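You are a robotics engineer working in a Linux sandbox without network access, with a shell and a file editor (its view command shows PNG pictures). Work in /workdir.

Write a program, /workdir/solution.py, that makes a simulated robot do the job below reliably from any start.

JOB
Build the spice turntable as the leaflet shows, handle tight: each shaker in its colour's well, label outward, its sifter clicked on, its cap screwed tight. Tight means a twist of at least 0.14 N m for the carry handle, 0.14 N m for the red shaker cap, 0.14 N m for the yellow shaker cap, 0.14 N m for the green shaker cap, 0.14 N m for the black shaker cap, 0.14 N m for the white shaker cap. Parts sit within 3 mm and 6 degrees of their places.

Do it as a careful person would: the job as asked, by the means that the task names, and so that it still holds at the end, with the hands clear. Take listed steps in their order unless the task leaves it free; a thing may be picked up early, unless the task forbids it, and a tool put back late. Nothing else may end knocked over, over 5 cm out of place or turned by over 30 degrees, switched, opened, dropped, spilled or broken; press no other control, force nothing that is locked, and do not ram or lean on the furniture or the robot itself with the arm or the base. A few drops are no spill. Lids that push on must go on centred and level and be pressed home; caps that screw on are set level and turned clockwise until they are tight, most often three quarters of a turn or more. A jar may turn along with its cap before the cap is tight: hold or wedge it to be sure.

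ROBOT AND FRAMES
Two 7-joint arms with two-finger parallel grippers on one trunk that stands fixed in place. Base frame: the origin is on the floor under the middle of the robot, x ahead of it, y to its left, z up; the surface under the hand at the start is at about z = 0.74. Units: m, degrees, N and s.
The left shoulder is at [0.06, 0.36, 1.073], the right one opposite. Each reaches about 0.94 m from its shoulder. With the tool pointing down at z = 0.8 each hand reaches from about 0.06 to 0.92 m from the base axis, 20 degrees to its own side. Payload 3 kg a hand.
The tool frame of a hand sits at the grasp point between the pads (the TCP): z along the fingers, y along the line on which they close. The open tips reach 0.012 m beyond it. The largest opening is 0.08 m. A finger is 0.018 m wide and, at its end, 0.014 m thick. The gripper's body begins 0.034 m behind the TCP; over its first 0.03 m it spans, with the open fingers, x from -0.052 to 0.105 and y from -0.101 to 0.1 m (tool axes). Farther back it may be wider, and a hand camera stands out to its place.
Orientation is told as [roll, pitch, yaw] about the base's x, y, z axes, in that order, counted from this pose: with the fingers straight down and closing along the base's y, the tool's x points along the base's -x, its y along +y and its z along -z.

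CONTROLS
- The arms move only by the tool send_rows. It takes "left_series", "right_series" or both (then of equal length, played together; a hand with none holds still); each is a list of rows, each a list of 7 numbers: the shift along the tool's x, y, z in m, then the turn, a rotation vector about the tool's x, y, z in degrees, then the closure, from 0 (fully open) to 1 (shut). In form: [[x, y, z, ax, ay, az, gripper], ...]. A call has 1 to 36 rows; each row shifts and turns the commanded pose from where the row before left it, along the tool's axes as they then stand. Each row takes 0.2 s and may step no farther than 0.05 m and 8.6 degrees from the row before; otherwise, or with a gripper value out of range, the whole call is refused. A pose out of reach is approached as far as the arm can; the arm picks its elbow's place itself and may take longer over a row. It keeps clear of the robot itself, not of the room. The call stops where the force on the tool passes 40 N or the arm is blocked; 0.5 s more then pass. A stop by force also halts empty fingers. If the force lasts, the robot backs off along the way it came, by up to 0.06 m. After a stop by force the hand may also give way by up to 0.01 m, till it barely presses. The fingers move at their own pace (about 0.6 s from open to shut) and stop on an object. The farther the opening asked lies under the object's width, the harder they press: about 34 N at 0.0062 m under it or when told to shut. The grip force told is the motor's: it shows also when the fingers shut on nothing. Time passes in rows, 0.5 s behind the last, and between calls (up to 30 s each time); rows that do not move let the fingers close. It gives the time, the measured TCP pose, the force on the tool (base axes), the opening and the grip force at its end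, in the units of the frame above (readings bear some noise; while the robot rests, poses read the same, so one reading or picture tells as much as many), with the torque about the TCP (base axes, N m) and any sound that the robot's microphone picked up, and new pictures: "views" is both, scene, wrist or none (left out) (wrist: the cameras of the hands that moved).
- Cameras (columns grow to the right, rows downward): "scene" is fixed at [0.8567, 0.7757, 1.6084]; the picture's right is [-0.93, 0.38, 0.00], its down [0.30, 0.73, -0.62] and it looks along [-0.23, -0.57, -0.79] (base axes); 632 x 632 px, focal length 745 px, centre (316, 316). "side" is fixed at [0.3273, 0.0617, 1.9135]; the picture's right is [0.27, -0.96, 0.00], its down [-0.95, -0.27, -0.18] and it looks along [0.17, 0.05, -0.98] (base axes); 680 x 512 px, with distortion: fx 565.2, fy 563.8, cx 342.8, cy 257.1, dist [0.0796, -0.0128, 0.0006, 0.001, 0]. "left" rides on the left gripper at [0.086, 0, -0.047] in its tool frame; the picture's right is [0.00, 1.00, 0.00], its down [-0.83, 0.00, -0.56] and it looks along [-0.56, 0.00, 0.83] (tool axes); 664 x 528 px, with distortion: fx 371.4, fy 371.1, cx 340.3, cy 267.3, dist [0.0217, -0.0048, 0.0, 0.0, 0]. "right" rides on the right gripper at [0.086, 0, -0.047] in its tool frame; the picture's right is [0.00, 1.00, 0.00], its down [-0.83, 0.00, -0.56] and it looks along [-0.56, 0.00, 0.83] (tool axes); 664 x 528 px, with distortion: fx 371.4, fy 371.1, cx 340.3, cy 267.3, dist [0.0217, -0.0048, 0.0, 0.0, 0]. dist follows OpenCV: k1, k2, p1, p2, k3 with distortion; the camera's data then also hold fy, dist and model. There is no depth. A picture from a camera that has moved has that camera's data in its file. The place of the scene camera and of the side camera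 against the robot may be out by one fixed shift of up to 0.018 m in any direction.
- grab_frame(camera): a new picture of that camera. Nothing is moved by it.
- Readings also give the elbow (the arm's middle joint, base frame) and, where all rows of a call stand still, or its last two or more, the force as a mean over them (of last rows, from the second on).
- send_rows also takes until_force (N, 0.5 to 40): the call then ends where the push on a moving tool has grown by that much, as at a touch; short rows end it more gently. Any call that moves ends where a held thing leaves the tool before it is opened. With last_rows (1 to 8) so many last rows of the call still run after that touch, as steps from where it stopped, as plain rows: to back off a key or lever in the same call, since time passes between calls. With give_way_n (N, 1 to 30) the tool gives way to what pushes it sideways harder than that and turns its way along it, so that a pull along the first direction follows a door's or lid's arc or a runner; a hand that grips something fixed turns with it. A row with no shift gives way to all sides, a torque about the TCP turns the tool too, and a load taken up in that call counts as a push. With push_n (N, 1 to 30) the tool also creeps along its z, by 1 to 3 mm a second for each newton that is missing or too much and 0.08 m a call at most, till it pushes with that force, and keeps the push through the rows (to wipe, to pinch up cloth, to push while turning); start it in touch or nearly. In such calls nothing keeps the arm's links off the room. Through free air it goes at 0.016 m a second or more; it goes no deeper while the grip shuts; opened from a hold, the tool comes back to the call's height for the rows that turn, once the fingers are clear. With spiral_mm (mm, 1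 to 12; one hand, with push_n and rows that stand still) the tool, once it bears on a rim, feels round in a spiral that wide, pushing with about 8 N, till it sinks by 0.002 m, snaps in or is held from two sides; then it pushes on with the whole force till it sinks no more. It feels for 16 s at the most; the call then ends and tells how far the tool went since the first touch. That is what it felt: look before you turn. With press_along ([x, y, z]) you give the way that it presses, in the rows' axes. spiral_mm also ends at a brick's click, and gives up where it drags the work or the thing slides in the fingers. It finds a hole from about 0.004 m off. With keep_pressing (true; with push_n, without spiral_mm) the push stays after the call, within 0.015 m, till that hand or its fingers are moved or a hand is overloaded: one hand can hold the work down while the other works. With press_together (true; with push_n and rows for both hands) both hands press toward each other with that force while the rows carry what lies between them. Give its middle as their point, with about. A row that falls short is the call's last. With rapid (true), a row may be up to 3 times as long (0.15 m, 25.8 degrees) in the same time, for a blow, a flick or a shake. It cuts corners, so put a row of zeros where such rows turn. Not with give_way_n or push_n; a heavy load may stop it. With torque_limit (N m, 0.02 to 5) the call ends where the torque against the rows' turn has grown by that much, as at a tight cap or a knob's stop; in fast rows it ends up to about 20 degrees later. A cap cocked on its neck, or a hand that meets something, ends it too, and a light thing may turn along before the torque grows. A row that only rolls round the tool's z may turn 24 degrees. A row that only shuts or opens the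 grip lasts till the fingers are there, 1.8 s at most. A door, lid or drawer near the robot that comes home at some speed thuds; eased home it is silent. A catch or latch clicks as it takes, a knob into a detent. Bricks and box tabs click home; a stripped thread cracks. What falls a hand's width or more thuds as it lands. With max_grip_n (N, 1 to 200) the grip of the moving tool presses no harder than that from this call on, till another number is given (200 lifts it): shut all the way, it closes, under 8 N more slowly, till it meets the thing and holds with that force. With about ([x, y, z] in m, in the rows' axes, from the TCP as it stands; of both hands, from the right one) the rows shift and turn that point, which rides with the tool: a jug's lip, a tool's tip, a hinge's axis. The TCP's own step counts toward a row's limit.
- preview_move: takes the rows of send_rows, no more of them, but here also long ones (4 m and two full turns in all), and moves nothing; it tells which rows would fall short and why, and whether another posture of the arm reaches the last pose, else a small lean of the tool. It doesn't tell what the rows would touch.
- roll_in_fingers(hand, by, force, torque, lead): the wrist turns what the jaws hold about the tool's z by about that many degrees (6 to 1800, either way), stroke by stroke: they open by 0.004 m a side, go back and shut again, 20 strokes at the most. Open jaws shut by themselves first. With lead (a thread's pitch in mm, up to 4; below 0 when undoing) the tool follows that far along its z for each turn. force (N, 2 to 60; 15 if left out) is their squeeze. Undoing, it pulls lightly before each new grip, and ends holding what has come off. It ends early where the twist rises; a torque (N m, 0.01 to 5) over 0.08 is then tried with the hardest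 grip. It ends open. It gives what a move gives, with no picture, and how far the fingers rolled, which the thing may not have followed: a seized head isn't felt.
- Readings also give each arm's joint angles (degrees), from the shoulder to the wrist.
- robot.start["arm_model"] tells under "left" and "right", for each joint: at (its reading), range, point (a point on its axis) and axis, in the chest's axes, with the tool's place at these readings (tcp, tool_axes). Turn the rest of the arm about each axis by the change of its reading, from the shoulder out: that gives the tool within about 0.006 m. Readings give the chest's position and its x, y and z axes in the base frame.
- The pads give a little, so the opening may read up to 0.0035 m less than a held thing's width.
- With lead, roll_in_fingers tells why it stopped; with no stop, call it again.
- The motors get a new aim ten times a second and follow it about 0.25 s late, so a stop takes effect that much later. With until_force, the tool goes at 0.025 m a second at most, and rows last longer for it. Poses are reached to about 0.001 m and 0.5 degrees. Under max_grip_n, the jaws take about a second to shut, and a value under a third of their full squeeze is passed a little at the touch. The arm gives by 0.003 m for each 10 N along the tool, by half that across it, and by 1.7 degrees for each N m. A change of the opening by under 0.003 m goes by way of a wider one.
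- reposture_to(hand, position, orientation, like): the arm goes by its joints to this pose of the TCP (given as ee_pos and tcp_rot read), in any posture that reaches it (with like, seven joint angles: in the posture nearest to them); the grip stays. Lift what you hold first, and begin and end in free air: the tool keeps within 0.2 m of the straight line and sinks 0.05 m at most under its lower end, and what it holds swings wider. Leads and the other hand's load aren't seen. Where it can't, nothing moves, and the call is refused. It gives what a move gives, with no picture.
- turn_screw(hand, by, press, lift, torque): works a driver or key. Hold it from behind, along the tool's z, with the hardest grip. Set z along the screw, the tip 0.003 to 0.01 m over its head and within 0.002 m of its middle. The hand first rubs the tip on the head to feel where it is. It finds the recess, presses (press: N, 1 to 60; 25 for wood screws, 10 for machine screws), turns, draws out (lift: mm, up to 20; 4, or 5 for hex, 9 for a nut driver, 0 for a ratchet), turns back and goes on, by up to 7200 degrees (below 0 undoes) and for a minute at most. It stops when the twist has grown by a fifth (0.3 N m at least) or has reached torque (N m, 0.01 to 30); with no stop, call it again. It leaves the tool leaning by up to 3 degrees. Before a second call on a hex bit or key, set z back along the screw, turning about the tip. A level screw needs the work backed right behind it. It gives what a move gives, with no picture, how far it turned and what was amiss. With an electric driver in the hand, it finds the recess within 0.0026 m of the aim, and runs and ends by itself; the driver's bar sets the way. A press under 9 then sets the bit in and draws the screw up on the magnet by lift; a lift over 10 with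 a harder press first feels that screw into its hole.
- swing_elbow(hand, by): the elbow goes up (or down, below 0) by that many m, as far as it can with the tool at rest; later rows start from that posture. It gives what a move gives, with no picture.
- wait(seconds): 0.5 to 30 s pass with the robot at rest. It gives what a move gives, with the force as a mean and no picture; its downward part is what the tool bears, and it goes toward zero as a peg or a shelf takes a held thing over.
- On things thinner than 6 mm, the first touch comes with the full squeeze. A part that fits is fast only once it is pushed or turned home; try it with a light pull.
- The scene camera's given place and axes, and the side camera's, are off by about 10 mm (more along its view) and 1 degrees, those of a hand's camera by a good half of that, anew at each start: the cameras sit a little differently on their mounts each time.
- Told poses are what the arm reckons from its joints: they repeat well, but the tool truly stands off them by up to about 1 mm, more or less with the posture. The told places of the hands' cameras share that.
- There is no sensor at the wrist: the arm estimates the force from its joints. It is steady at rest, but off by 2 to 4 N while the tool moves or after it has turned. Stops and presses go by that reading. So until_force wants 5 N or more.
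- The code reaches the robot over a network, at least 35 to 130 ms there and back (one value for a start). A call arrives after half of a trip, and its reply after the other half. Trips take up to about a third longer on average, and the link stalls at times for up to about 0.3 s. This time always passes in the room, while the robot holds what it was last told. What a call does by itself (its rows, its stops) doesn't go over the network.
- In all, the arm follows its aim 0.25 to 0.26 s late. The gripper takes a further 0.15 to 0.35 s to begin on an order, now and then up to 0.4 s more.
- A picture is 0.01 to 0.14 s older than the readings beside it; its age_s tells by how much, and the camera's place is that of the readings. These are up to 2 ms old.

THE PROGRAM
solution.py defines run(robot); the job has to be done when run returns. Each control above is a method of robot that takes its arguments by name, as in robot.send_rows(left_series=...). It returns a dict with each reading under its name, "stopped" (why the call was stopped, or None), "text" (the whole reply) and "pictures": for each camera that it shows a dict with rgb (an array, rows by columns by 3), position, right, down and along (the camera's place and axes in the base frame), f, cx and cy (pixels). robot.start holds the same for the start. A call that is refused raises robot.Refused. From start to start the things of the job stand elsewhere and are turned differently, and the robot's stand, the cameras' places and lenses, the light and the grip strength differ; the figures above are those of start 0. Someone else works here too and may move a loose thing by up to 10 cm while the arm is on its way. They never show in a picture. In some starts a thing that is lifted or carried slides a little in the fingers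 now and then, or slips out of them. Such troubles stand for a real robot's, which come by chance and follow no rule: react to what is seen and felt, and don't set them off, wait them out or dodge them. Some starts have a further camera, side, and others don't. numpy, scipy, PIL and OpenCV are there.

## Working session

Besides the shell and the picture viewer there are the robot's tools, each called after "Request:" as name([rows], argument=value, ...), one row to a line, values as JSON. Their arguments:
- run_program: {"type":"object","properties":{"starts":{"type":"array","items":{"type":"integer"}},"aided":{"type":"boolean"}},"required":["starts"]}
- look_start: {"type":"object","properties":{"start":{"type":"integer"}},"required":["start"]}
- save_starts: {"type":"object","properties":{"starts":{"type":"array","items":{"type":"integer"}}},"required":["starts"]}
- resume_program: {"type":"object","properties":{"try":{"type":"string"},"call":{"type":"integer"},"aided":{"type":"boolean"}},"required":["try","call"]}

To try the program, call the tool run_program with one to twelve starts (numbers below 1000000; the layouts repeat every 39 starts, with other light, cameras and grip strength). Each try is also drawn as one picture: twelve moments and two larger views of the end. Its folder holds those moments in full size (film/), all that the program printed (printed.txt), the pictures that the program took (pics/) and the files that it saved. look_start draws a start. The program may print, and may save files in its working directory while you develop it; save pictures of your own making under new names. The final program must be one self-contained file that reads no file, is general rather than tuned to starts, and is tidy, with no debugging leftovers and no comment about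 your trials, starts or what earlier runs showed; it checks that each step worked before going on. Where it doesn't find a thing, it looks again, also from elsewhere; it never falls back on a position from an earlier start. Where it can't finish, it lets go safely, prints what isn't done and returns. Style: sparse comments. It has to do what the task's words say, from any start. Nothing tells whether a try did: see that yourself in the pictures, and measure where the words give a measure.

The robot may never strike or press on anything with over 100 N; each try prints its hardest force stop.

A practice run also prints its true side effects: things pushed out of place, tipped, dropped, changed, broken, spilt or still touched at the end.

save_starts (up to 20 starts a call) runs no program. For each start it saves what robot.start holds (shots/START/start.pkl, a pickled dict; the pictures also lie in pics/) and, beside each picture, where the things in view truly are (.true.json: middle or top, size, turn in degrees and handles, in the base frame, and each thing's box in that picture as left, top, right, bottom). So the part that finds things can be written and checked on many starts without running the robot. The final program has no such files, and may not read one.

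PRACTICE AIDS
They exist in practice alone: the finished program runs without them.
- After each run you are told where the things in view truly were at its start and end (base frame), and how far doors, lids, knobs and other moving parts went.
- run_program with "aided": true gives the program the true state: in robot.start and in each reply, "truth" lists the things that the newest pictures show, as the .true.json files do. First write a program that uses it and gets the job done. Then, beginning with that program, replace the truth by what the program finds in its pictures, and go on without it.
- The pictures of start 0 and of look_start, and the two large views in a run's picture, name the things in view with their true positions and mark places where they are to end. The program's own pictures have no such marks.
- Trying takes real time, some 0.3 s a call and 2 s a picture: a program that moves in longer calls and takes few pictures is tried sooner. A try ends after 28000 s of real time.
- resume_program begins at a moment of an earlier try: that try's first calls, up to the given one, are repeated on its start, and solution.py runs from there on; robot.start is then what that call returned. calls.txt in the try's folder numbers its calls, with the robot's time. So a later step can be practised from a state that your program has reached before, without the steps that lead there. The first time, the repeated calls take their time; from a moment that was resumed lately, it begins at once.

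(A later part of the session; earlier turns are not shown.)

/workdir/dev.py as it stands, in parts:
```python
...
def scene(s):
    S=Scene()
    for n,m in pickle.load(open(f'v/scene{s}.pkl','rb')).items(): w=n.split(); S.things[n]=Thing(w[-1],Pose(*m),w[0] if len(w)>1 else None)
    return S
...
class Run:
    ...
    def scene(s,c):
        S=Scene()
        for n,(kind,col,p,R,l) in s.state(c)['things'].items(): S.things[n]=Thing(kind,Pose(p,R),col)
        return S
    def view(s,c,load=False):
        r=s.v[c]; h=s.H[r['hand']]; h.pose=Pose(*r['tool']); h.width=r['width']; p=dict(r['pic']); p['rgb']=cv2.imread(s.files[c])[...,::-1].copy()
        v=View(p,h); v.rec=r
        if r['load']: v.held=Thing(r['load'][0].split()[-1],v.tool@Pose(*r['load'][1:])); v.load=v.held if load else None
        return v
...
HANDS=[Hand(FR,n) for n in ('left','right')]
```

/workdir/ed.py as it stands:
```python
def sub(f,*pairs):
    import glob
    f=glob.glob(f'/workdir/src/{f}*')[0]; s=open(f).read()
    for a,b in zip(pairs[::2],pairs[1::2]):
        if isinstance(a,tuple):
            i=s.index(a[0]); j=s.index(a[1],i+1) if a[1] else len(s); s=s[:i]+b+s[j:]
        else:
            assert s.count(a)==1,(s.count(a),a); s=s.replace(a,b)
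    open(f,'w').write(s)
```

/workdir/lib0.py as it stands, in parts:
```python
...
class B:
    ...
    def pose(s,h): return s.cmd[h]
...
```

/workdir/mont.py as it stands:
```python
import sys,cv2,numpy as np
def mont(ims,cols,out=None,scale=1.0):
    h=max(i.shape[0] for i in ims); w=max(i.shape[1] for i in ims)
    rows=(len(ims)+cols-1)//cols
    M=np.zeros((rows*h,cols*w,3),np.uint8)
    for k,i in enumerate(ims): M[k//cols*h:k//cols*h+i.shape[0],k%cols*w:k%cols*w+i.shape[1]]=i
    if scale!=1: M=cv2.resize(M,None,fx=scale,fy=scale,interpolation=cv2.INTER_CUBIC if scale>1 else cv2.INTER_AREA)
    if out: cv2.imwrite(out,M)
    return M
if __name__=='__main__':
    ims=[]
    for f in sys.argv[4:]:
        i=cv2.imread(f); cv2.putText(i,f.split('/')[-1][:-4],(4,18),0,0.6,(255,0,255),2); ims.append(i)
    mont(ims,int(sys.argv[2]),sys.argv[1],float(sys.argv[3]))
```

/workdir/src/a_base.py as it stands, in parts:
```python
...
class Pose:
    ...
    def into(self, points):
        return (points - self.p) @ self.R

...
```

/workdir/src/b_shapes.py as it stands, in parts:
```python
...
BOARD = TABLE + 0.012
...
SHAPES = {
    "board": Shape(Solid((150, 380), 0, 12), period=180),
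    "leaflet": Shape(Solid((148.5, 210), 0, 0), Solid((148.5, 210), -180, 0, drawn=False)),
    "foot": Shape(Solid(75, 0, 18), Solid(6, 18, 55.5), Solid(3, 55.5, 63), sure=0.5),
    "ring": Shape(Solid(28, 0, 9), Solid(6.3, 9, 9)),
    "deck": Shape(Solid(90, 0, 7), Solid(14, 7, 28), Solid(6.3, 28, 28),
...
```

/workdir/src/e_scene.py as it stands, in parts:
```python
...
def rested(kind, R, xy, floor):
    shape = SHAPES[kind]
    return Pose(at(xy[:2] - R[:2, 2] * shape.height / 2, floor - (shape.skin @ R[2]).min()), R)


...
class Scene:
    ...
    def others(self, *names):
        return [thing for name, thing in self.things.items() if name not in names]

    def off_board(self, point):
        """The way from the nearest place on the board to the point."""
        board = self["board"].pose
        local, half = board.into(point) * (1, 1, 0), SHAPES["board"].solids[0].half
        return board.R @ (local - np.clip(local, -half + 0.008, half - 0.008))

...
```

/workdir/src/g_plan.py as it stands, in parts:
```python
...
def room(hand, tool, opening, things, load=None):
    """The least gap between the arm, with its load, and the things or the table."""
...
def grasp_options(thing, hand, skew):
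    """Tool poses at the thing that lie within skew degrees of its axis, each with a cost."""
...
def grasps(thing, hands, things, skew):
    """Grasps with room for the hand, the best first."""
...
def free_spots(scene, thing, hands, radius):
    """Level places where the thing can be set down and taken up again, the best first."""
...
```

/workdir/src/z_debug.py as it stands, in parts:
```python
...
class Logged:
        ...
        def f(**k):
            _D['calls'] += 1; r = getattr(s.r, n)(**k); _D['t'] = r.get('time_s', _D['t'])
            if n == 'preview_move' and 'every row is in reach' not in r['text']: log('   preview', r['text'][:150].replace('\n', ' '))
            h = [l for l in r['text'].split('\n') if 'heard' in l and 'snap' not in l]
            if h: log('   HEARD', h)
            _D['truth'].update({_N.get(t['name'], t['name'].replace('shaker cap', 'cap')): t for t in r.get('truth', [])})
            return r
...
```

```bash
cd /workdir && cat dev.py | head -60; for s in 8 12 1; do echo == $s; grep -E "set down|TROUBLE" runs/032_start$s/log.txt | cut -c1-110| tr -s ' ' | head -12; ls runs/032_start$s | grep state | sort -t_ -k2 -n | tail -1; done
```

```text
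import glob,pickle,time,sys,json,os
exec(''.join(open(f).read() for f in sorted(glob.glob('/workdir/src/[a-y]_*.py'))))
from mont import mont
np.set_printoptions(suppress=True,precision=4,linewidth=200)
class FH:
    def __init__(s,n): s.name=n; s.mount=Pose(); s.width=.08; s.cast=np.zeros(3); s.load=None
CAM=Pose(LENS,np.array([[0,1,0],[-.827,0,-.562],[-.562,0,.827]]).T)
def mkview(p,h,width=None):
    A=Rotation.from_matrix(np.array([p['right'],p['down'],p['along']]).T).as_matrix()
    h.pose=Pose(p['position'],A)@CAM.inverse(); h.width=width or p.get('width',.08); return View(p,h)
NAMES={'turntable foot':'foot','bearing ring':'ring','turntable deck':'deck','chili shaker':'red shaker','mustard shaker':'yellow shaker','dill shaker':'green shaker','pepper shaker':'black shaker','garlic shaker':'white shaker','carry handle':'handle'}
def nm(n): return NAMES.get(n,n.replace('shaker cap','cap'))
STARTS=(0,2,3,5,8,11,12,18)
def load(s,recal=False):
    S,T=pickle.load(open(f'runs/013_start{s}/survey.pkl','rb')); H={n:FH(n) for n in('left','right')}
    V=[mkview(p,H[p['hand']]) for p in S if p['hand'] in H]; f=f'v/cal{s}.pkl'
    if recal or not os.path.exists(f):
        t=time.time(); n=calibrate(list(H.values()),V,Thing('foot',Pose(at(T['turntable foot']['centre'],.752)))); pickle.dump([(h.mount.p,h.mount.R) for h in H.values()],open(f,'wb'))
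        print(s,n,round(time.time()-t,1),[(np.round(h.mount.p*1000,1),np.round(Rotation.from_matrix(h.mount.R).as_rotvec(degrees=True),2)) for h in H.values()])
    for h,m in zip(H.values(),pickle.load(open(f,'rb'))): h.mount=Pose(*m)
    for h in H.values(): h.cast=paint(at(T['turntable foot']['centre'],.77)+toward(np.arange(0,360,10.))*.045,[v for v in V if v.hand is h])*(1,1,0)
    return V,{nm(n):t for n,t in T.items()},H
def crop(v,t,size=330,others=(),dots=True,zoom=1.3):
    P,A=t.shape.outline(t.pose.into(v.camera.p)); P=t.pose.out(P); sh=v.shows(P,others); u=v.proj(P) if 0 else v.project(P[sh] if sh.any() else P)
    c=(u.min(0)+u.max(0))/2; s=size/(np.ptp(u,axis=0).max()*zoom+1)
    im=cv2.warpAffine(v.rgb[...,::-1],np.array([[s,0,size/2-s*c[0]],[0,s,size/2-s*c[1]]]),(size,size),flags=cv2.INTER_CUBIC)
    if dots:
        for p in (u-c)*s+size/2: cv2.circle(im,(round(p[0]),round(p[1])),1,(255,255,0),-1)
    return im

DBG=[]
def scene(s):
    S=Scene()
    for n,m in pickle.load(open(f'v/scene{s}.pkl','rb')).items(): w=n.split(); S.things[n]=Thing(w[-1],Pose(*m),w[0] if len(w)>1 else None)
    return S
def log(*a): pass
def mm(v): return '[' + ' '.join('%.1f' % (x * 1000) for x in v) + ']'
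class Run:
    def __init__(s,name):
        s.d=glob.glob(f'/workdir/runs/{name}')[0]; s.v={}
        with open(s.d+'/views.pkl','rb') as f:
            try:
                while 1: r=pickle.load(f); s.v[r['call']]=r
            except EOFError: pass
        fs=sorted((f for f in glob.glob(s.d+'/pics/*.png') if f.endswith(('left.png','right.png'))),key=lambda f:int(os.path.basename(f).split('_')[0])); s.files=dict(zip(sorted(s.v),fs[-len(s.v):]))
        s.states=sorted(int(f.split('_')[-1][:-4]) for f in glob.glob(s.d+'/state_*')); s.H={n:FH(n) for n in('left','right')}
        if s.states:
            for h,(p,R,c) in zip(s.H.values(),s.state(s.states[0])['hands']): h.mount=Pose(p,R); h.cast=c
    def state(s,c): return pickle.load(open(s.d+'/state_%d.pkl'%max([k for k in s.states if k<=c] or s.states[:1]),'rb'))
    def scene(s,c):
        S=Scene()
        for n,(kind,col,p,R,l) in s.state(c)['things'].items(): S.things[n]=Thing(kind,Pose(p,R),col)
        return S
    def view(s,c,load=False):
        r=s.v[c]; h=s.H[r['hand']]; h.pose=Pose(*r['tool']); h.width=r['width']; p=dict(r['pic']); p['rgb']=cv2.imread(s.files[c])[...,::-1].copy()
        v=View(p,h); v.rec=r
        if r['load']: v.held=Thing(r['load'][0].split()[-1],v.tool@Pose(*r['load'][1:])); v.load=v.held if load else None
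        return v
class FR: start={'chest position':[0,0,1.073],'text':''}
for n in ('left','right'): FR.start.update({n+'_tcp_rot':[0,0,0],n+'_ee_pos':[.5,.3 if n=='left' else -.3,1],n+'_wrist_force':[0,0,0],n+'_torque':[0,0,0],n+'_gripper_width':.08,n+'_joint angles':[0]*7})
== 8
228 224 set down red shaker [0.401 0.47 0.764] swivel -20 lean [-7. -8. 0.]
250 245 set down red shaker [0.43 0.422 0.795] swivel 126 lean [-71. -0. 0.]
376 370 set down green sifter [0.707 0.002 0.768] swivel 61 lean [-17. -17. 0.]
398 419 set down black sifter [ 0.41 -0.02 0.753] swivel 0 lean [ 1. -0. 0.]
422 473 set down red cap [0.53 0.06 0.766] swivel 2 lean [ 0. -0. 0.]
444 511 set down yellow cap [ 0.35 -0.16 0.755] swivel 1 lean [-0. 0. 0.]
468 549 set down white cap [ 0.649 -0.08 0.768] swivel 5 lean [0. 0. 0.]
475 559 TROUBLE there is no way to take hold of the green sifter
476 580 TROUBLE there is no way to take hold of the green sifter
477 600 TROUBLE there is no way to take hold of the green sifter
478 623 TROUBLE there is no way to take hold of the green sifter
478 623 TROUBLE there is no way to take hold of the green sifter
state_357.pkl
== 12
111 116 set down red cap [ 0.401 -0.259 0.755] swivel -14 lean [-8. 5. 0.]
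133 141 set down white sifter [0.44 0.38 0.754] swivel -3 lean [4. 4. 0.]
226 225 set down green shaker [0.599 0.341 0.808] swivel 2 lean [0. 0. 0.]
244 244 TROUBLE the fingers met something beside the green shaker
256 255 TROUBLE the fingers met something beside the green shaker
268 267 TROUBLE the fingers met something beside the green shaker
333 336 TROUBLE the green shaker did not go on
336 337 set down green shaker [0.601 0.34 0.807] swivel 1 lean [0. 0. 0.]
404 414 set down white shaker [0.4 0.12 0.796] swivel 20 lean [13. 7. 0.]
455 473 set down yellow shaker [ 0.402 -0.078 0.801] swivel -53 lean [-22. 39. 0.]
529 551 set down red shaker [0.478 0.241 0.801] swivel -115 lean [-11. -44. 0.]
582 612 set down green sifter [ 0.42 -0.078 0.754] swivel 7 lean [-3. 0. 0.]
state_691.pkl
== 1
113 121 set down yellow sifter [0.35 0.111 0.753] swivel -4 lean [0. 0. 0.]
135 147 set down white sifter [0.43 0.31 0.754] swivel -7 lean [0. 0. 0.]
254 264 set down green shaker [ 0.37 -0.13 0.796] swivel -7 lean [0. 0. 0.]
366 380 set down yellow shaker [ 0.37 -0.03 0.796] swivel -2 lean [ 0. -0. 0.]
442 455 set down black sifter [ 0.429 -0.11 0.753] swivel -4 lean [0. 0. 0.]
493 507 set down red sifter [ 0.429 -0.111 0.754] swivel -4 lean [1. 0. 0.]
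594 603 set down white cap [ 0.569 -0.17 0.767] swivel -6 lean [ 0. -0. 0.]
616 654 set down red cap [ 0.429 -0.111 0.755] swivel -4 lean [0. 0. 0.]
638 704 set down yellow cap [ 0.449 -0.25 0.755] swivel -16 lean [ 0. -0. 0.]
660 752 set down yellow cap [ 0.449 -0.25 0.755] swivel -16 lean [0. 0. 0.]
682 800 set down yellow cap [ 0.449 -0.25 0.755] swivel -16 lean [ 0. -0. 0.]
704 848 set down yellow cap [ 0.45 -0.25 0.755] swivel -16 lean [-0. -0. 0.]
state_577.pkl
```

```bash
cd /workdir && tail -5 dev.py; sed -n '/^35[0-9] /,/^39[0-9] /p' runs/032_start8/log.txt | cut -c1-170 | tr -s ' '; echo; grep -n -E "red sifter" runs/032_start12/log.txt | head -12 | cut -c1-190| tr -s ' '; echo; grep -n -E "white cap" runs/032_start1/log.txt | head -12 | cut -c1-190| tr -s ' '
```

```text
        if r['load']: v.held=Thing(r['load'][0].split()[-1],v.tool@Pose(*r['load'][1:])); v.load=v.held if load else None
        return v
class FR: start={'chest position':[0,0,1.073],'text':''}
for n in ('left','right'): FR.start.update({n+'_tcp_rot':[0,0,0],n+'_ee_pos':[.5,.3 if n=='left' else -.3,1],n+'_wrist_force':[0,0,0],n+'_torque':[0,0,0],n+'_gripper_width':.08,n+'_joint angles':[0]*7})
HANDS=[Hand(FR,n) for n in ('left','right')]
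350 344 hold yellow sifter [-0.1 -0.5 -0.1] [-0.1 0.1 -0.1] [0. 0.2 0. ] 0.89 0.89 true-seen ('[-0.9 0.7 0.1]', 0) 
350 344 base deck [0.2 -0.5 -0.1] -0.0 0.65 2
350 344 true deck [0.69 0.219 0.793] tilt 0 match 0.80 err [-0.1 0.1 -0.2] tilt 0 dyaw -1
350 344 base yellow shaker [-0.9 0.1 0.0] 0.3 0.56 2
350 344 true yellow shaker [0.647 0.265 0.827] tilt 0 match 0.58 err [0.1 -0.1 -0.2] tilt 0 dyaw -0
351 345 above [0.1 0.1 9.6]
353 348 press 2.4 [-1.7 1.4 3.8] True
354 349 down 0.3 [0.2 0.3 0.3]
357 352 follow [0.7 0.4 0.1] yellow sifter [0.648 0.265 0.866] tilt 0 match 0.93 err [-0.3 0.2 -0.6] tilt 0 dyaw 0
357 352 checkpoint
359 354 untwist right [ 23. -50. -50. 150. -38. 72. 19.]
361 358 now [-44. -32. 10. 152. 6. 60. -19.]
363 358 pick green sifter right tool [ 0.855 -0.072 0.756] swivel 130 lean [ 6. -24. 0.] open 0.05
366 362 confirm green sifter [0.8 0.2 -0.0] 0.96 1
369 364 confirm green sifter [0.6 -0.0 -0.0] 0.84 1
369 364 confirm green sifter [-0.3 -0.0 -0.1] 0.83 2
369 364 seen False green sifter [ 0.859 -0.071 0.745] tilt 0 match 0.83 err [1.2 0.2 1.1] tilt 0 dyaw 0
372 368 shut 0.0331 [ 0.2 -1. -0.1]
375 370 hold green sifter [-0.1 -0.1 0.2] [-0.2 0.0 0.1] [0. 0.1 0. ] 0.7 0.85 true-seen ('[-1.0 -0.4 -0.3]', 0) 
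376 370 set down green sifter [0.707 0.002 0.768] swivel 61 lean [-17. -17. 0.]
380 377 press 2.5 [-2.9 0.4 4.3] False
381 378 landed 0.1
385 380 pick black sifter right tool [ 0.601 -0.029 0.765] swivel -2 lean [0. 0. 0.] open 0.05
388 412 confirm black sifter [0.2 0.1 -0.0] 0.8 1
391 414 confirm black sifter [-0.2 -0.0 -0.0] 0.79 1

19:96 76 found red sifter [ 0.735 -0.059 0.756] tilt 0 match 0.75 err [0.0 0.7 -0.3] tilt 0 dyaw 0
355:695 723 pick red sifter right tool [ 0.735 -0.059 0.766] swivel 6 lean [0. 0. 0.] open 0.05
356:698 727 confirm red sifter [0.1 -0.2 -0.0] 0.82 1
357:701 729 confirm red sifter [-0.1 -1.0 -0.0] 0.6 1
358:701 729 confirm red sifter [0.2 0.7 -0.1] 0.62 2
359:701 729 seen False red sifter [ 0.735 -0.06 0.756] tilt 0 match 0.62 err [0.1 0.1 -0.4] tilt 0 dyaw 0
361:707 735 hold red sifter [0.2 -0.0 0.5] [-0.1 0.0 0.1] [ 0. 0.2 -0. ] 0.75 0.77 true-seen ('[-0.5 -0.1 -1.6]', 0) 
362:708 735 set down red sifter [ 0.64 -0.099 0.768] swivel 6 lean [ 0. -0. 0.]
418:831 932 TROUBLE the red sifter could not be taken up
521:1061 1263 TROUBLE the red sifter could not be taken up
582:1194 1463 TROUBLE the red sifter could not be taken up
643:1327 1660 TROUBLE the red sifter could not be taken up

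14:98 79 found white cap [ 0.705 -0.34 0.75 ] tilt 0 match 0.91
289:581 592 pick white cap right tool [ 0.705 -0.34 0.755] swivel 43 lean [-0. -0. 0.] open 0.058
290:584 595 confirm white cap [0.5 0.5 0.0] 0.95 1
291:587 597 confirm white cap [-0.2 0.0 -0.0] 0.97 1
292:587 597 confirm white cap [0.1 -0.0 0.0] 0.94 2
293:587 597 seen False white cap [ 0.705 -0.34 0.75 ] tilt 0 match 0.94
295:593 603 hold white cap [-0.1 0.2 -0.0] [0.0 -0.4 0.1] [ 0. 0.2 -0. ] 0.94 0.8 true-seen None 
296:594 603 set down white cap [ 0.569 -0.17 0.767] swivel -6 lean [ 0. -0. 0.]
349:711 857 TROUBLE the white cap could not be taken up
412:846 1149 TROUBLE the white cap could not be taken up
473:979 1438 TROUBLE the white cap could not be taken up
536:1114 1731 TROUBLE the white cap could not be taken up
```

```bash
cd /workdir && cat src/e_*
```

```text
# ---------------------------------------------------------------- finding things

LOOSE = (5, 5, 3, 8, 8, 8)
LEVEL = (5, 5, 0.5, 0.02, 0.02, 8)
LEANS = {"ring": (16,), "sifter": (24, 37), "cap": (22,), "shaker": (18,)}
# the radius at which a part shows its colour
PAINTED = {"shaker": 0.008, "sifter": 0.0135, "cap": 0.0185}
# log(red / green), log(blue / green) and log(brightness / the picture's) for each colour
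PLASTIC = np.array([(0.95, -0.1, -0.2), (0.13, -1.05, 0.3), (-0.6, -0.55, -0.15), (0.02, -0.02, -0.6), (0.0, -0.03, 0.55)])
SPICES = np.array([(0.6, -0.15, 0.0), (0.14, -0.62, 0.3), (-0.11, -0.38, -0.1), (0.04, -0.05, -0.2), (0.02, -0.14, 0.45)])


def rested(kind, R, xy, floor):
    shape = SHAPES[kind]
    return Pose(at(xy[:2] - R[:2, 2] * shape.height / 2, floor - (shape.skin @ R[2]).min()), R)


def stances(kind):
    """The ways in which a part can rest: upright, leaning on the board's edge, or lying."""
    shape, floors = SHAPES[kind], (TABLE, BOARD)
    yaws = np.arange(0, shape.period, 0.25 / shape.radius) if shape.period else [0]
    ways = list(product(yaws, [0], floors)) + list(product(range(0, 360, 45), LEANS.get(kind, ()), [TABLE]))
    if kind in ("shaker", "handle", "cap"):
        ways += product(range(0, 180 if kind == "cap" else 360, 5 if kind == "handle" else 10), [90], floors)
    return [rested(kind, turn(Z * yaw) @ turn(Y * lean), Z, floor) for yaw, lean, floor in ways]


def paint(points, views, others=()):
    seen = []
    for view in views:
        shown = view.shows(points, others)
        if shown.mean() > 0.6:
            red, green, blue = rgb = np.median(view.sample(view.project(points[shown])[None])[0], axis=0)
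            shade = rgb.mean() / view.tone[:view.finger_row:8, ::8].mean()
            seen.append(np.log([red / green, blue / green, shade]) - view.hand.cast)
    return np.median(seen, axis=0) if seen else np.zeros(3)


def colour_of(thing, views, others, wanted):
    ring = toward(np.arange(0, 360, 20.0)) * PAINTED[thing.kind] + Z * min(thing.shape.height * 0.9, 0.057)
    seen = paint(thing.pose.out(ring), views, others)
    hues, shades = np.hsplit(SPICES if thing.kind == "shaker" else PLASTIC, [2])
    hues = hues * np.clip(hues @ seen[:2] / (hues ** 2).sum(1), 0.6, 1.6)[:, None]
    doubts = np.linalg.norm(np.c_[hues - seen[:2], 0.4 * (shades - seen[2])], axis=1)
    return COLOURS[np.argmin(doubts - [0.15 * (f"{colour} {thing.kind}" in wanted) for colour in COLOURS])]


def shows_hollow(thing, views):
    """Tells whether a cap or a sifter lies with its open side up."""
    out = toward(np.arange(0, 360, 10.0))
    rim, hollow = (thing.pose.out(out * thing.shape.radius * share + Z * thing.shape.height) for share in (0.93, 0.8))
    steps = [np.log(view.sample(view.project(rim)[None]) / view.sample(view.project(hollow)[None])) for view in views]
    return np.median(np.max(steps, axis=-1)) > 0.25


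def turn_to_colours(deck, views):
    """Turns the deck's frame so that each well is where its colour is seen."""
    ring = toward(np.arange(0, 360, 30.0)) * 0.012 + Z * 0.025
    seen = np.array([paint((deck.pose @ well).out(ring), views) for well in WELLS.values()])
    steps = min(range(5), key=lambda step: np.abs(np.roll(seen, -step, axis=0) - PLASTIC).sum())
    deck.pose = deck.pose @ Pose(R=turn(Z * 72 * steps))


def print_on_faces(shaker, views, others=()):
    """How much print each of a shaker's four faces shows; nan for a face that was not seen well."""
    across, up = np.meshgrid(np.linspace(-0.013, 0.013, 27), np.linspace(0.012, 0.054, 43))
    patch = np.c_[np.full(across.size, 0.021), across.ravel(), up.ravel()]
    prints = []
    for side in range(4):
        face = shaker.pose @ Pose(R=turn(Z * 90 * side))
        points, seen = face.out(patch), []
        for view in views:
            sight = view.camera.p - points.mean(0)
            sharpness = unit(sight) @ face.R[:, 0] / np.linalg.norm(sight)
            if sharpness > 1.0 and unit(sight) @ face.R[:, 0] > 0.3 and view.shows(points[::11], others).mean() > 0.95:
                grey = np.log(view.sample(view.project(points).reshape(43, 27, 2)).mean(2))
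                lines = grey.mean(1)
                dips = [min(lines[row - 6:row].max(), lines[row:row + 7].max()) - lines[row] for row in range(27, 34)]
                seen.append((sharpness, max(dips)))
        prints.append(np.median([amount for _, amount in sorted(seen)[-3:]]) if seen else np.nan)
    return np.array(prints)


class Scene:
    """What is known of the things on the table."""

    def __init__(self):
        self.things = {}

    def __getitem__(self, name):
        if name not in self.things:
            raise Trouble(f"the {name} is not to be seen")
        return self.things[name]

    def others(self, *names):
        return [thing for name, thing in self.things.items() if name not in names]

    def off_board(self, point):
        """The way from the nearest place on the board to the point."""
        board = self["board"].pose
        local, half = board.into(point) * (1, 1, 0), SHAPES["board"].solids[0].half
        return board.R @ (local - np.clip(local, -half + 0.008, half - 0.008))

    def find_furniture(self, views, relief):
        poses = [Pose(Z * TABLE, turn(Z * yaw)) for yaw in np.arange(-6, 6.1, 0.5)]
        board = max((fit(thing, views, (5, 5, 0.1, 0.01, 0.01, 1)) for thing in relief.candidates("board", poses, 2)),
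                    key=attrgetter("match"), default=None)
        if board is None:
            raise Trouble("the board is not to be seen")
        cards = [board.pose @ Pose((behind, aside, 0), turn(-Y * 54)) @ Pose(X * 0.1485)
                 for behind in (0.156, 0.17) for aside in np.arange(-0.18, 0.19, 0.015)]
        self.things["board"] = board
        self.things["leaflet"] = max((fit(Thing("leaflet", card), views, (5, 5, 1, 0.02, 0.3, 0.5), reaches=(10, 6, 4, 2))
                                      for card in cards), key=attrgetter("match"))

    def polish(self, thing, views):
        """The best fit among the poses that look much like the thing's own."""
        kind, pose, shape = thing.kind, thing.pose, thing.shape
        away, top = self.off_board(thing.middle), pose.out(Z * shape.height)
        on_edge = 0 < np.linalg.norm(away) < shape.radius + 0.008 + shape.height / 4
        floors = (TABLE, BOARD) if on_edge else (TABLE if away.any() else BOARD,)
        trials = [(pose, LOOSE)]
        if pose.tilt > 60:
            for flip, slide, floor in product((0, 180), np.linspace(-0.014, 0.014, 5), floors):
                trials.append((rested(kind, turn(Z * flip) @ pose.R, thing.middle + pose.axis * slide, floor), LOOSE))
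        else:
            for yaw, floor in product((-6, 0, 6) if kind == "shaker" else (0,), floors):
                trials.append((rested(kind, turn(Z * (pose.yaw + yaw)), thing.middle, floor), LEVEL))
            if on_edge and kind in LEANS:
                ways = (-45, -20, 0, 20, 45) if np.abs(away[:2]).min() > 0.002 else (0,)
                if kind == "shaker":
                    ways = [0] + [wrap(pose.yaw - heading(away), middle, 90) for middle in (-45, 45)]
                for way, lean in product(ways, range(LEANS[kind][0] - 4, LEANS[kind][-1] + 5, 4)):
                    R = turn(toward(heading(away) + way + 90) * lean) @ turn(Z * pose.yaw)
                    trials += [(rested(kind, R, xy, TABLE), LOOSE)
                               for xy in (thing.middle, top - R[:, 2] * shape.height / 2)]
        fits = [fit(Thing(kind, start, thing.colour), views, slack, self.others(thing.name), (4, 3, 2, 2))
                for start, slack in trials]
        for trial in fits:
            skin = trial.skin
            gap = min(skin[:, 2].min() - TABLE, self["board"].distance(skin).min())
            trial.match -= 30 * max(-gap - 0.003, 0)
        return max(fits, key=lambda trial: trial.match + 0.06 * (trial.pose.tilt < 0.1))

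    def find(self, names, views, relief):
        """Looks for the named things, and returns the names of those not found."""
        for name in names:
            self.things.pop(name, None)
        doubtful = []

        def admit(thing):
            if not any(thing.overlaps(other) for other in self.others("board")):
                if thing.kind in COLOURED:
                    thing.colour = colour_of(thing, views, self.others(), names)
                if thing.kind == "deck":
                    turn_to_colours(thing, views)
                if thing.name in names:
                    self.things.setdefault(thing.name, thing)

        for kind in ("foot", "deck", "ring", "cap", "handle", "sifter", "shaker"):
            wanted = {name for name in names if name.endswith(kind)}
            for thing in relief.candidates(kind, stances(kind), 40) if wanted else ():
                if wanted <= set(self.things):
                    break
                if any(thing.overlaps(other) for other in self.others("board")):
                    continue
                if fit(thing, views, LOOSE, self.others()).match > 0.2:
                    thing = self.polish(thing, views)
                    if 0.6 < thing.certainty < 1:
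                        thing = self.polish(thing, views)
                    admit(thing) if thing.certainty > 1 else doubtful.append(thing)
        for thing in sorted(doubtful, key=attrgetter("certainty"), reverse=True):
            if thing.certainty > 0.73:
                admit(thing)
        return [name for name in names if name not in self.things]
```

```bash
cd /workdir && cat src/d_*
```

```text
# ---------------------------------------------------------------- seeing

class View:
    """A picture of a hand camera, freed of distortion."""

    def __init__(self, picture, hand):
        self.focal = np.array([picture["f"], picture.get("fy", picture["f"])])
        self.centre = np.array([picture["cx"], picture["cy"]])
        self.K = np.vstack([np.c_[np.diag(self.focal), self.centre], Z])
        self.rgb = cv2.undistort(picture["rgb"], self.K, np.array(picture.get("dist", [0] * 5), float))
        self.tone = cv2.GaussianBlur(self.rgb.astype(np.float32), (0, 0), 0.7) + 25
        axes = np.array([picture["right"], picture["down"], picture["along"]]).T
        self.told = Pose(picture["position"], Rotation.from_matrix(axes).as_matrix())
        self.hand, self.tool, self.fingers = hand, hand.pose, fingers(round(hand.width, 3))
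        self.load = hand.load and Thing(hand.load.kind, hand.pose @ hand.hold)

    @property
    def camera(self):
        return self.told @ self.hand.mount

    @property
    def finger_row(self):
        return int(self.project(self.tool.out(np.array([[0.012, 0, 0.015]])))[0, 1])

    def project(self, points):
        local = self.camera.into(points)
        return local[..., :2] / np.maximum(local[..., 2:], 1e-3) * self.focal + self.centre

    def rays(self, pixels):
        return np.c_[(pixels - self.centre) / self.focal, np.ones(len(pixels))]

    def meet(self, rays, height):
        rays = rays @ self.camera.R.T
        return self.camera.p + rays * (height - self.camera.p[2]) / rays[:, 2:]

    def shows(self, points, others=()):
        pixels, eye = self.project(points), self.camera.p
        shown = ((pixels > 8) & (pixels < np.subtract(self.rgb.shape[1::-1], 9))).all(1)
        if shown.any():
            shown &= ~self.fingers.hides(self.tool.into(points), self.tool.into(eye))
            for other in filter(None, (self.load, *others)):
                shown &= ~other.hides(points, eye)
        return shown

    def sample(self, pixels):
        return cv2.remap(self.tone, pixels.astype(np.float32), None, cv2.INTER_CUBIC,
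                         borderMode=cv2.BORDER_REPLICATE)

    def edges_near(self, points, along, reach):
        """For each point, the plane through the eye and the edge found beside it, and that edge's strength."""
        pixels = self.project(points)
        run = unit(self.project(points + 1e-4 * along) - pixels)
        across = run[:, ::-1] * (1, -1)
        steps = np.arange(-np.ceil(reach) - 1.5, np.ceil(reach) + 1.6, 0.5)
        line = pixels[:, None] + across[:, None] * steps[:, None]
        strips = np.array([self.sample(line + k * run[:, None]) for k in (-1.5, 0, 1.5)])
        strips /= strips.mean((0, 2), keepdims=True)
        tone = strips.mean(0)
        rise = np.linalg.norm(tone[:, 4:] - tone[:, :-4], axis=2)
        askew = np.linalg.norm(strips[2] - strips[0], axis=2)[:, 3:-3] / 1.5
        before, rise, after, steps = rise[:, :-2], rise[:, 1:-1], rise[:, 2:], steps[3:-3]
        clean = np.maximum(rise - askew, 0) * ((rise > before) & (rise >= after))
        best = (np.sqrt(clean) * np.exp(-(steps / reach) ** 2)).argmax(1)
        pick = np.arange(len(best)), best
        offset = steps[best] + 0.25 * ((after - before) / np.maximum(2 * rise - before - after, 1e-3))[pick]
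        rays = self.rays(pixels + across * offset[:, None])
        planes = np.cross(rays, np.c_[run, np.zeros(len(best))]) @ self.camera.R.T
        depth = self.camera.into(points)[:, 2:]
        return planes * self.focal[0] / depth, clean[pick] ** 2 / (clean[pick] ** 2 + 0.06 ** 2)


def fit(thing, views, slack, others=(), reaches=(6, 4, 3, 2, 2), axes=np.eye(3)):
    """Moves the thing onto the edges in the views, and tells how well it matches, from 0 to 1.

    slack: how far it is expected to shift (mm) and turn (degrees) along and about the axes.
    """
    stiffness = np.diag(1 / np.r_[np.divide(slack[:3], 1000), np.radians(slack[3:])] ** 2)
    moved = np.zeros(6)
    rim = thing.pose.out(thing.shape.outline(thing.pose.into(Z * 100))[0])
    views = [view for view in views if view.shows(rim).mean() > 0.2]
    for reach in reaches:
        rows, misses, strengths = [], [], []
        for view in views:
            points, along = thing.shape.outline(thing.pose.into(view.camera.p))
            points, along = thing.pose.out(points), along @ thing.pose.R.T
            shown = view.shows(points, others)
            if shown.any():
                points = points[shown]
                zoom = max(1.0, 0.2 / np.linalg.norm(thing.middle - view.camera.p))
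                planes, strength = view.edges_near(points, along[shown], reach * zoom)
                rows.append(np.c_[planes @ axes, np.cross(points - thing.middle, planes) @ axes] / zoom)
                misses.append(((points - view.camera.p) * planes).sum(1) / zoom)
                strengths.append(strength)
        if sum(map(len, rows)) < 15:
            thing.match = 0.0
            return thing
        rows, misses, strengths = np.vstack(rows), np.concatenate(misses), np.concatenate(strengths)
        weighted = rows.T * strengths / (1 + (3 * misses / reach) ** 2)
        step = -np.linalg.solve(weighted @ rows + stiffness, weighted @ misses + stiffness @ moved)
        moved += step
        thing.pose = Pose(thing.middle + axes @ step[:3], turn(np.degrees(axes @ step[3:]))) \
            @ thing.pose.shifted(-thing.middle)
    thing.match = float(np.mean(strengths * np.exp(-(misses / 1.3) ** 2)))
    return thing


def refit(thing, views, slack, others=(), starts=()):
    """The thing as the views show it, near its own pose or one of the other starts."""
    def trial(start):
        return fit(Thing(thing.kind, start, thing.colour), views, slack, others)

    seen = trial(thing.pose)
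    if seen.certainty < 1.05:
        starts = [*starts, *(thing.pose.shifted(toward(60.0 * way) * 0.0035) for way in range(6))]
        best = max(map(trial, starts), key=attrgetter("match"))
        return best if best.match > seen.match + 0.03 else seen
    return seen


def sight_of_load(view, kind, hold, enough):
    """Where the view shows a held part in the tool's frame, and how well it matches there.

    If it does not match well enough where it is expected, it is sought where it may have slid to.
    """
    def trial(start, slack):
        seen = fit(Thing(kind, view.tool @ start), [view], np.multiply((1, 1, 1, 0.1, 1.5, 1.5), slack),
                   axes=view.tool.R, reaches=(4, 3, 2, 2))
        return view.tool.inverse() @ seen.pose, seen.match

    view.load = None
    sight = trial(hold, 0.3)
    if sight[1] >= enough and np.linalg.norm(sight[0].p - hold.p) < 0.0015:
        return sight
    return max((trial(Pose((x / 1000, 0, z / 1000), turn(Y * pitch)) @ hold, 1.5)
                for x, z, pitch in product((0, -3, 3), (0, -3, 3, 6, 9), (0, -6, 6))), key=itemgetter(1))


def calibrate(hands, views, foot):
    """Finds how each camera truly sits on its hand, from points seen in several views."""
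    sift, matcher, marks, pairs = cv2.SIFT_create(1500, contrastThreshold=0.02), cv2.BFMatcher(), [], []
    top = foot.pose.out(Z * 0.018)
    for view in views:
        grey = cv2.cvtColor(view.rgb[:view.finger_row - 25], cv2.COLOR_RGB2GRAY)
        spots, codes = sift.detectAndCompute(grey, None)
        if len(spots) > 10:
            marks.append((view, view.rays(np.array([spot.pt for spot in spots]) - 0.25), codes))
    for (a, rays_a, codes_a), (b, rays_b, codes_b) in combinations(marks, 2):
        same = np.array([(best.queryIdx, best.trainIdx) for best, second in matcher.knnMatch(codes_a, codes_b, 2)
                         if best.distance < 0.7 * second.distance])
        if len(same) > 8 and np.linalg.norm(a.told.p - b.told.p) > 0.03:
            rolled = np.linalg.norm(a.tool.p - b.tool.p) < 0.005
            same = same[::len(same) // (400 if rolled else 30) + 1]
            rays_a, rays_b = rays_a[same[:, 0]], rays_b[same[:, 1]]
            on_foot = np.linalg.norm(a.meet(rays_a, top[2]) - top, axis=1) < 0.065
            pairs.append((a, b, rays_a, rays_b, on_foot))

    def misses(offsets, height=None):
        height = height or top[2] + offsets[-1] * 0.01
        for hand, offset in zip(hands, offsets[:-1].reshape(-1, 6)):
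            hand.mount = Pose(offset[:3] * 0.01, turn(offset[3:]))
        found = [offsets]
        for a, b, rays_a, rays_b, on_foot in pairs:
            between = a.camera.inverse() @ b.camera
            essential = np.cross(between.p, between.R.T).T
            lines_a, lines_b = rays_b @ essential.T, rays_a @ essential
            scale = np.sqrt((lines_a[:, :2] ** 2 + lines_b[:, :2] ** 2).sum(1))
            found.append((a.focal[0] * (rays_a * lines_a).sum(1) / scale)[~on_foot])
            found.append(700 * (a.meet(rays_a, height) - b.meet(rays_b, height))[on_foot, :2].ravel())
        return np.concatenate(found)

    offsets = np.zeros(6 * len(hands) + 1)
    for pixels in (6.0, 1.5):
        offsets = least_squares(misses, offsets, loss="cauchy", f_scale=pixels, xtol=1e-3).x
    height = min((TABLE + 0.018, BOARD + 0.018), key=lambda z: abs(top[2] + offsets[-1] * 0.01 - z))
    log("foot top", top[2] + offsets[-1] * 0.01, offsets.round(2))  #D
    offsets = least_squares(misses, offsets, loss="cauchy", f_scale=0.7, xtol=1e-3, args=(height,)).x
    return int((np.abs(misses(offsets, height)) < 1).sum())


class Relief:
    """The edges that several views agree on, in level layers over a patch of the table."""

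    CELL, RISE = 0.002, 0.004

    def __init__(self, views, low, high):
        self.views, self.low, self.layers = views, np.array(low), {}
        self.size = tuple(int(n) for n in np.subtract(high, low) / self.CELL)
        x, y = (self.low[i] + self.CELL * np.arange(self.size[i], dtype=np.float32) for i in (0, 1))
        self.weights, self.tones = [], [np.log(view.tone[:view.finger_row]) for view in views]
        for view in views:
            eye = view.camera.p
            slant = np.hypot(x - eye[0], y[:, None] - eye[1]) / (eye[2] - TABLE)
            self.weights.append(np.clip(2.2 - 1.7 * slant, 0, 1).astype(np.float32))

    def layer(self, level):
        """Edge directions as complex numbers with doubled angles."""
        if level not in self.layers:
            total, count = 0, 0.3
            for view, tone, weight in zip(self.views, self.tones, self.weights):
                corner = at(self.low, TABLE + level * self.RISE) - view.camera.p
                warp = view.K @ view.camera.R.T @ np.c_[X * self.CELL, Y * self.CELL, corner]
                flat = cv2.warpPerspective(tone, warp, self.size, borderValue=(np.nan,) * 3,
                                           flags=cv2.WARP_INVERSE_MAP | cv2.INTER_LINEAR)
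                dx, dy = cv2.Sobel(flat, -1, 1, 0), cv2.Sobel(flat, -1, 0, 1)
                xx, yy, xy = (cv2.transform(both, np.ones((1, 3))) for both in (dx * dx, dy * dy, dx * dy))
                grain = (xx - yy + 2j * xy) * (weight / (xx + yy + 0.6))
                seen = np.isfinite(xx + yy)
                total, count = total + np.where(seen, grain, 0), count + seen * weight
            self.layers[level] = total / count
        return self.layers[level]

    def match(self, shape, pose):
        """How well the shape, seen from above and shifted to each cell, lies on edges."""
        points, along = shape.outline(pose.into(Z * 100))
        points, along = pose.out(points), along @ pose.R.T
        cells = np.round((points - Z * TABLE) / (self.CELL, self.CELL, self.RISE)).astype(int)
        skip = len(cells) // 70 + 1
        total = np.zeros(self.size[::-1], np.float32)
        for (i, j, level), run in zip(cells[::skip], along[::skip]):
            into, out_of = (tuple(slice(max(k, 0), min(k, 0) or None) for k in shift) for shift in ((-j, -i), (j, i)))
            total[into] -= (self.layer(level)[out_of] * np.complex64(complex(run[0], -run[1]) ** 2)).real
        return total / len(cells[::skip])

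    def candidates(self, kind, stances, count):
        best, which = np.zeros(self.size[::-1], np.float32), np.zeros(self.size[::-1], int)
        for index, pose in enumerate(stances):
            score = self.match(SHAPES[kind], pose)
            which[score > best] = index
            best = np.maximum(best, score)
        peaks = np.argwhere((best == cv2.dilate(best, np.ones((9, 9)))) & (best > 0.1))
        for j, i in sorted(peaks, key=lambda peak: -best[tuple(peak)])[:count]:
            yield Thing(kind, stances[which[j, i]].shifted(at(self.low + np.multiply((i, j), self.CELL), 0)))
```

```bash
cd /workdir && cat > t1.py <<'E'
from dev import *
r=Run('032_start12'); S=r.scene(691); t=S['red sifter']
print(S['board'].pose.p, S['board'].pose.tilt, S.off_board(np.array([.64,-.099,.768])))
t.pose=rested('sifter',np.eye(3),np.array([.64,-.099]),BOARD)
h=HANDS[0]
opts=sorted(grasp_options(t,h,0),key=itemgetter(0)); print(len(opts))
for c,hh,tool in opts[:5]: print(c,tool.p,room(h,tool,.05,S.others(t.name)))
print(len(list(grasps(t,[h],S.others(t.name),0))))
print(list(islice(free_spots(S,t,set(HANDS),.017),3)))
E
python3 t1.py; sed -n '362,372p' runs/032_start12/log.txt | cut -c1-200
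```

```text
[0.6896 0.1211 0.7394] 0.004238815743782473 [ 0.    -0.     0.002]
40
0.0026109247103369517 [ 0.64   -0.099   0.7653] 0.045922070879065635
0.004132870691692596 [ 0.64   -0.099   0.7653] 0.04592205574929679
0.02771619766389255 [ 0.64   -0.099   0.7653] 0.04350551563207153
0.03228203560795948 [ 0.64   -0.099   0.7653] 0.037693738380254874
0.0794486895523594 [ 0.64   -0.099   0.7653] 0.03841252605814066
80
[array([ 0.64 , -0.099,  0.752]), array([ 0.42  , -0.0793,  0.74  ]), array([ 0.3999, -0.0194,  0.74  ])]
708 735 set down red sifter [ 0.64  -0.099  0.768] swivel 6 lean [ 0. -0.  0.]
712 741    press 4.7 [ 0.7 -2.5  6. ] False
713 742   landed -1.8
719 772 pick green cap left tool [0.528 0.002 0.763] swivel 55 lean [13. -1.  0.] open 0.058
722 775   confirm green cap [0.2 0.4 -0.3] 0.84 1
725 777   confirm green cap [0.1 -0.4 -0.2] 0.93 1
725 777   confirm green cap [-0.0 0.2 -0.1] 0.85 2
725 777   seen False green cap [0.529 0.003 0.757] tilt 25 match 0.85 err [-0.2 0.2 -0.6] tilt 25 dyaw 0
728 782   shut 0.0412 [-0.5  0.9 -0.5]
731 783   hold green cap [-0.1 -0.2 -0.5] [-0.3 -0.0 -0.5] [0.  0.1 0.1] 0.87 0.85 true-seen ('[0.6 -0.3 -0.5]', 24) 
732 783 set down green cap [ 0.439 -0.041  0.756] swivel -28 lean [ 23. -14.   0.]
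```

```bash
cd /workdir && python3 - <<'E'
from ed import sub
sub('e_','''        local, half = board.into(point) * (1, 1, 0), SHAPES["board"].solids[0].half
        return board.R @ (local - np.clip(local, -half + 0.008, half - 0.008))''','''        local, half = board.into(point)[:2], SHAPES["board"].solids[0].half[:2] - 0.008
        return board.R[:2, :2] @ (local - np.clip(local, -half, half))''', 'np.abs(away[:2]).min()', 'np.abs(away).min()')
E
grep -n -E "pick .* cap|stroke|TROUBLE|HEARD|stop|pick handle|set down" runs/032_start18/log.txt | sed -n '/cap/,$p' | cut -c1-150 | tr -s ' ' | tr -d ",'" | cut -d: -f2-
```

```text
604 629 pick red cap right tool [ 0.728 -0.078 0.767] swivel 8 lean [-0. -0. 0.] open 0.058
624 646 TROUBLE the red cap was not where it should be
628 650 pick red cap right tool [ 0.679 -0.158 0.767] swivel -3 lean [-0. 0. 0.] open 0.058
641 662 set down red cap [ 0.45 -0.15 0.755] swivel -43 lean [-0. -0. 0.]
650 676 stop right [-2.1 -2.0 1.2] [-0.5 0.2 -0.2] [-0.8 4.4 -1.5]
651 676 pick red cap left tool [ 0.45 -0.15 0.755] swivel -67 lean [0. 0. 0.] open 0.058
677 715 stroke to -135 turned 268 twist 0.00 True ([0.628 0.068 0.867] -133.0 0 -91.0 -88.0)
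683 729 stroke to -113 turned 516 twist 0.00 True ([0.627 0.068 0.865] -20.0 0 -90.0 -89.0)
690 740 stroke to 55 turned 551 twist 0.60 True ([0.63 0.078 0.865] -52.0 1 -96.0 -98.0)
693 741 pick white cap left tool [ 0.596 -0.061 0.767] swivel 98 lean [-0. -0. 0.] open 0.058
708 751 TROUBLE the white cap was not where it should be
709 751 pick white cap left tool [ 0.6 -0.069 0.767] swivel 98 lean [-0. -0. 0.] open 0.058
733 782 stroke to -135 turned 261 twist 0.00 True 
739 797 stroke to -119 turned 515 twist 0.00 True 
746 807 stroke to -33 turned 551 twist 0.49 True 
752 810 pick yellow cap right tool [ 0.685 -0.364 0.755] swivel 1 lean [-0. -0. 0.] open 0.058
765 822 set down yellow cap [ 0.45 -0.271 0.755] swivel -28 lean [ 0. -1. 0.]
775 835 pick yellow cap left tool [ 0.45 -0.27 0.755] swivel -62 lean [0. 0. 0.] open 0.058
777 839 stop left [-3.2 -1.7 2.5] [ 0.3 -0.2 0.3] [-1.9 -3.8 1.3]
799 870 stroke to -135 turned 271 twist 0.00 True ([0.657 0.017 0.867] -130.0 0 -34.0 -104.0)
805 885 stroke to -109 turned 516 twist 0.00 True ([0.656 0.018 0.865] -13.0 0 -36.0 -106.0)
812 894 stroke to -68 turned 551 twist 0.36 True ([0.653 0.02 0.864] -46.0 0 -40.0 -109.0)
818 898 pick black cap right tool [ 0.833 -0.284 0.755] swivel -21 lean [-0. -0. 0.] open 0.058
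820 902 stop right [0.5 1.1 2.9] [-0.1 0.3 0.1] [-0.1 0.2 0.2]
831 910 set down black cap [ 0.45 -0.271 0.755] swivel -28 lean [ 0. -0. 0.]
841 924 pick black cap left tool [ 0.45 -0.27 0.755] swivel -62 lean [0. 0. 0.] open 0.058
858 941 TROUBLE the black cap was not where it should be
861 944 pick black cap left tool [ 0.454 -0.275 0.755] swivel -62 lean [-0. -0. 0.] open 0.058
885 979 stroke to -135 turned 261 twist 0.00 True ([0.75 0.086 0.867] 124.0 0 103.0 -110.0)
891 994 stroke to -118 turned 515 twist 0.00 True ([0.75 0.086 0.865] -130.0 0 102.0 -111.0)
898 1002 stroke to -117 turned 550 twist 0.49 True ([0.751 0.08 0.864] -165.0 0 97.0 -117.0)
901 1004 pick green cap left tool [ 0.605 -0.186 0.767] swivel 0 lean [ 0. -0. 0.] open 0.058
925 1035 stroke to -135 turned 267 twist 0.00 True ([0.72 0.016 0.867] 129.0 0 26.0 -116.0)
931 1050 stroke to -113 turned 515 twist 0.00 True ([0.719 0.015 0.865] -118.0 0 25.0 -117.0)
938 1060 stroke to -9 turned 550 twist 0.64 True ([0.713 0.012 0.864] -151.0 0 19.0 -123.0)
944 1064 pick handle right tool [0.386 0.176 0.757] swivel 70 lean [ -4. -40. 0.] open 0.048
959 1083 set down handle [0.451 0.17 0.84 ] swivel 37 lean [33. 34. 0.]
969 1098 pick handle left tool [0.45 0.17 0.84] swivel -4 lean [0. 0. 0.] open 0.048
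996 1131 stroke to -135 turned 264 twist 0.00 True 
1002 1147 stroke to -135 turned 534 twist 0.00 True 
1008 1162 stroke to -135 turned 804 twist 0.00 True 
1014 1179 stroke to -135 turned 1075 twist 0.00 True 
1020 1194 stroke to -135 turned 1345 twist 0.00 True 
1026 1203 stroke to 70 turned 1410 twist 0.00 True 
1033 1212 stroke to -65 turned 1445 twist 0.48 True 
```

```bash
cd /workdir && sed -n '/^69[0-3] /p' runs/032_start18/log.txt | cut -c1-170 | tr -s ' ' | tr -d ",'"; python3 - <<'E'
from dev import *
r=Run('032_start18'); last=None
for c in sorted(r.v):
    T=r.v[c]['truth']; t=T.get('red shaker'); f=T.get('foot')
    k=(tuple(np.round(t['centre'],2)),t['tilt'],f and f['yaw']) if t else None
    if k!=last and c>600: print(c,k)
    last=k
E
ls runs/032_start18
```

```text
690 740 stroke to 55 turned 551 twist 0.60 True ([0.63 0.078 0.865] -52.0 1 -96.0 -98.0)
691 740 follow [1.1 10.7 -0.6] red cap [0.628 0.078 0.864] tilt 0 match 0.61 err [-2.0 0.0 -1.4] tilt 1 dyaw -0
692 741 checkpoint
693 741 pick white cap left tool [ 0.596 -0.061 0.767] swivel 98 lean [-0. -0. 0.] open 0.058
691 ((np.float64(0.63), np.float64(0.08), np.float64(0.83)), 1, -90.0)
696 ((np.float64(0.54), np.float64(-0.03), np.float64(0.77)), 90, -90.0)
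1034 ((np.float64(0.54), np.float64(-0.03), np.float64(0.77)), 90, -95.0)
calls.txt
film
film.png
final.jpg
log.txt
pics
printed.txt
solution.py
state_127.pkl
state_161.pkl
state_192.pkl
state_217.pkl
state_242.pkl
state_297.pkl
state_347.pkl
state_398.pkl
state_451.pkl
state_498.pkl
state_549.pkl
state_600.pkl
state_692.pkl
state_748.pkl
state_814.pkl
state_900.pkl
state_940.pkl
state_96.pkl
views.pkl
```

View /workdir/runs/032_start18/final.jpg

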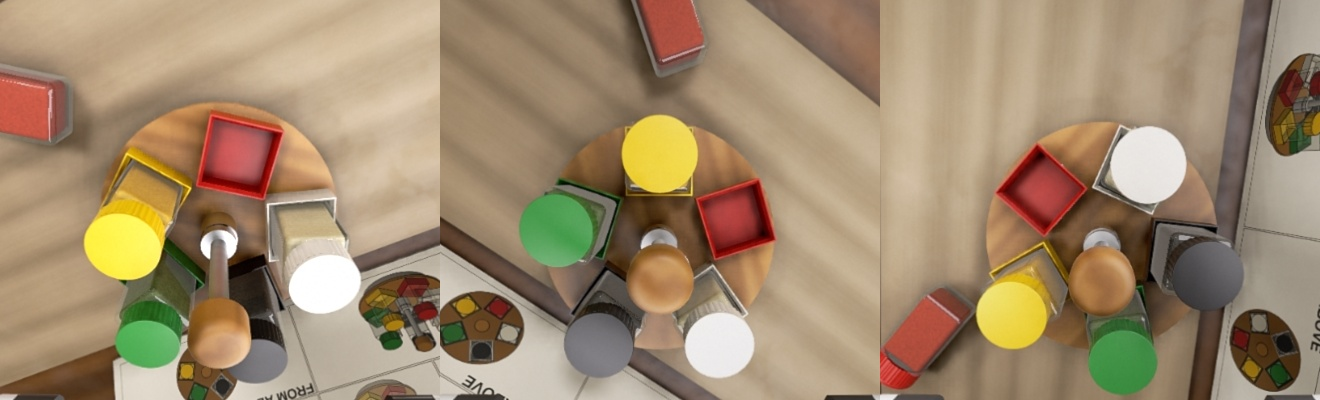

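```bash
cd /workdir && sed -n '686,698p' runs/032_start18/calls.txt | cut -c1-260; python3 - <<'E'
from dev import *
r=Run('032_start18')
cs=[c for c in sorted(r.v) if 680<c<700]; print(cs)
ims=[]
for c in cs[:4]:
    v=r.view(c); print(c,v.tool.p,v.rec['width'],v.tool.R[:,1], v.rec['truth']['red cap']['centre'], v.rec['truth']['deck']['centre']); ims.append(cv2.resize(v.rgb[...,::-1],None,fx=.7,fy=.7))
cv2.imwrite('v/o.png',np.hstack(ims[:3]))
E
```

```text
686 734.3 s send_rows
687 735.9 s send_rows
688 737.0 s wait
689 738.4 s send_rows
690 739.6 s wait
691 739.6 s grab_frame
692 741.0 s send_rows
693 741.3 s preview_move
694 741.4 s preview_move
695 743.0 s send_rows
696 743.0 s grab_frame
697 743.2 s preview_move
698 745.0 s send_rows
[684, 691, 696, 699]
684 [0.6273 0.067  0.8672] 0.0563 [-0.0854 -0.9963  0.    ] [0.627, 0.068, 0.865] [0.69, 0.069, 0.793]
691 [0.628  0.0716 0.8668] 0.0559 [0.2974 0.9547 0.0087] [0.63, 0.078, 0.865] [0.69, 0.07, 0.793]
696 [ 0.6333 -0.0875  0.8488] 0.0561 [-0.2504  0.9681  0.0087] [0.521, -0.059, 0.773] [0.691, 0.07, 0.793]
699 [ 0.5333 -0.0113  0.9736] 0.0561 [0.6189 0.7855 0.007 ] [0.521, -0.059, 0.773] [0.691, 0.07, 0.793]
```

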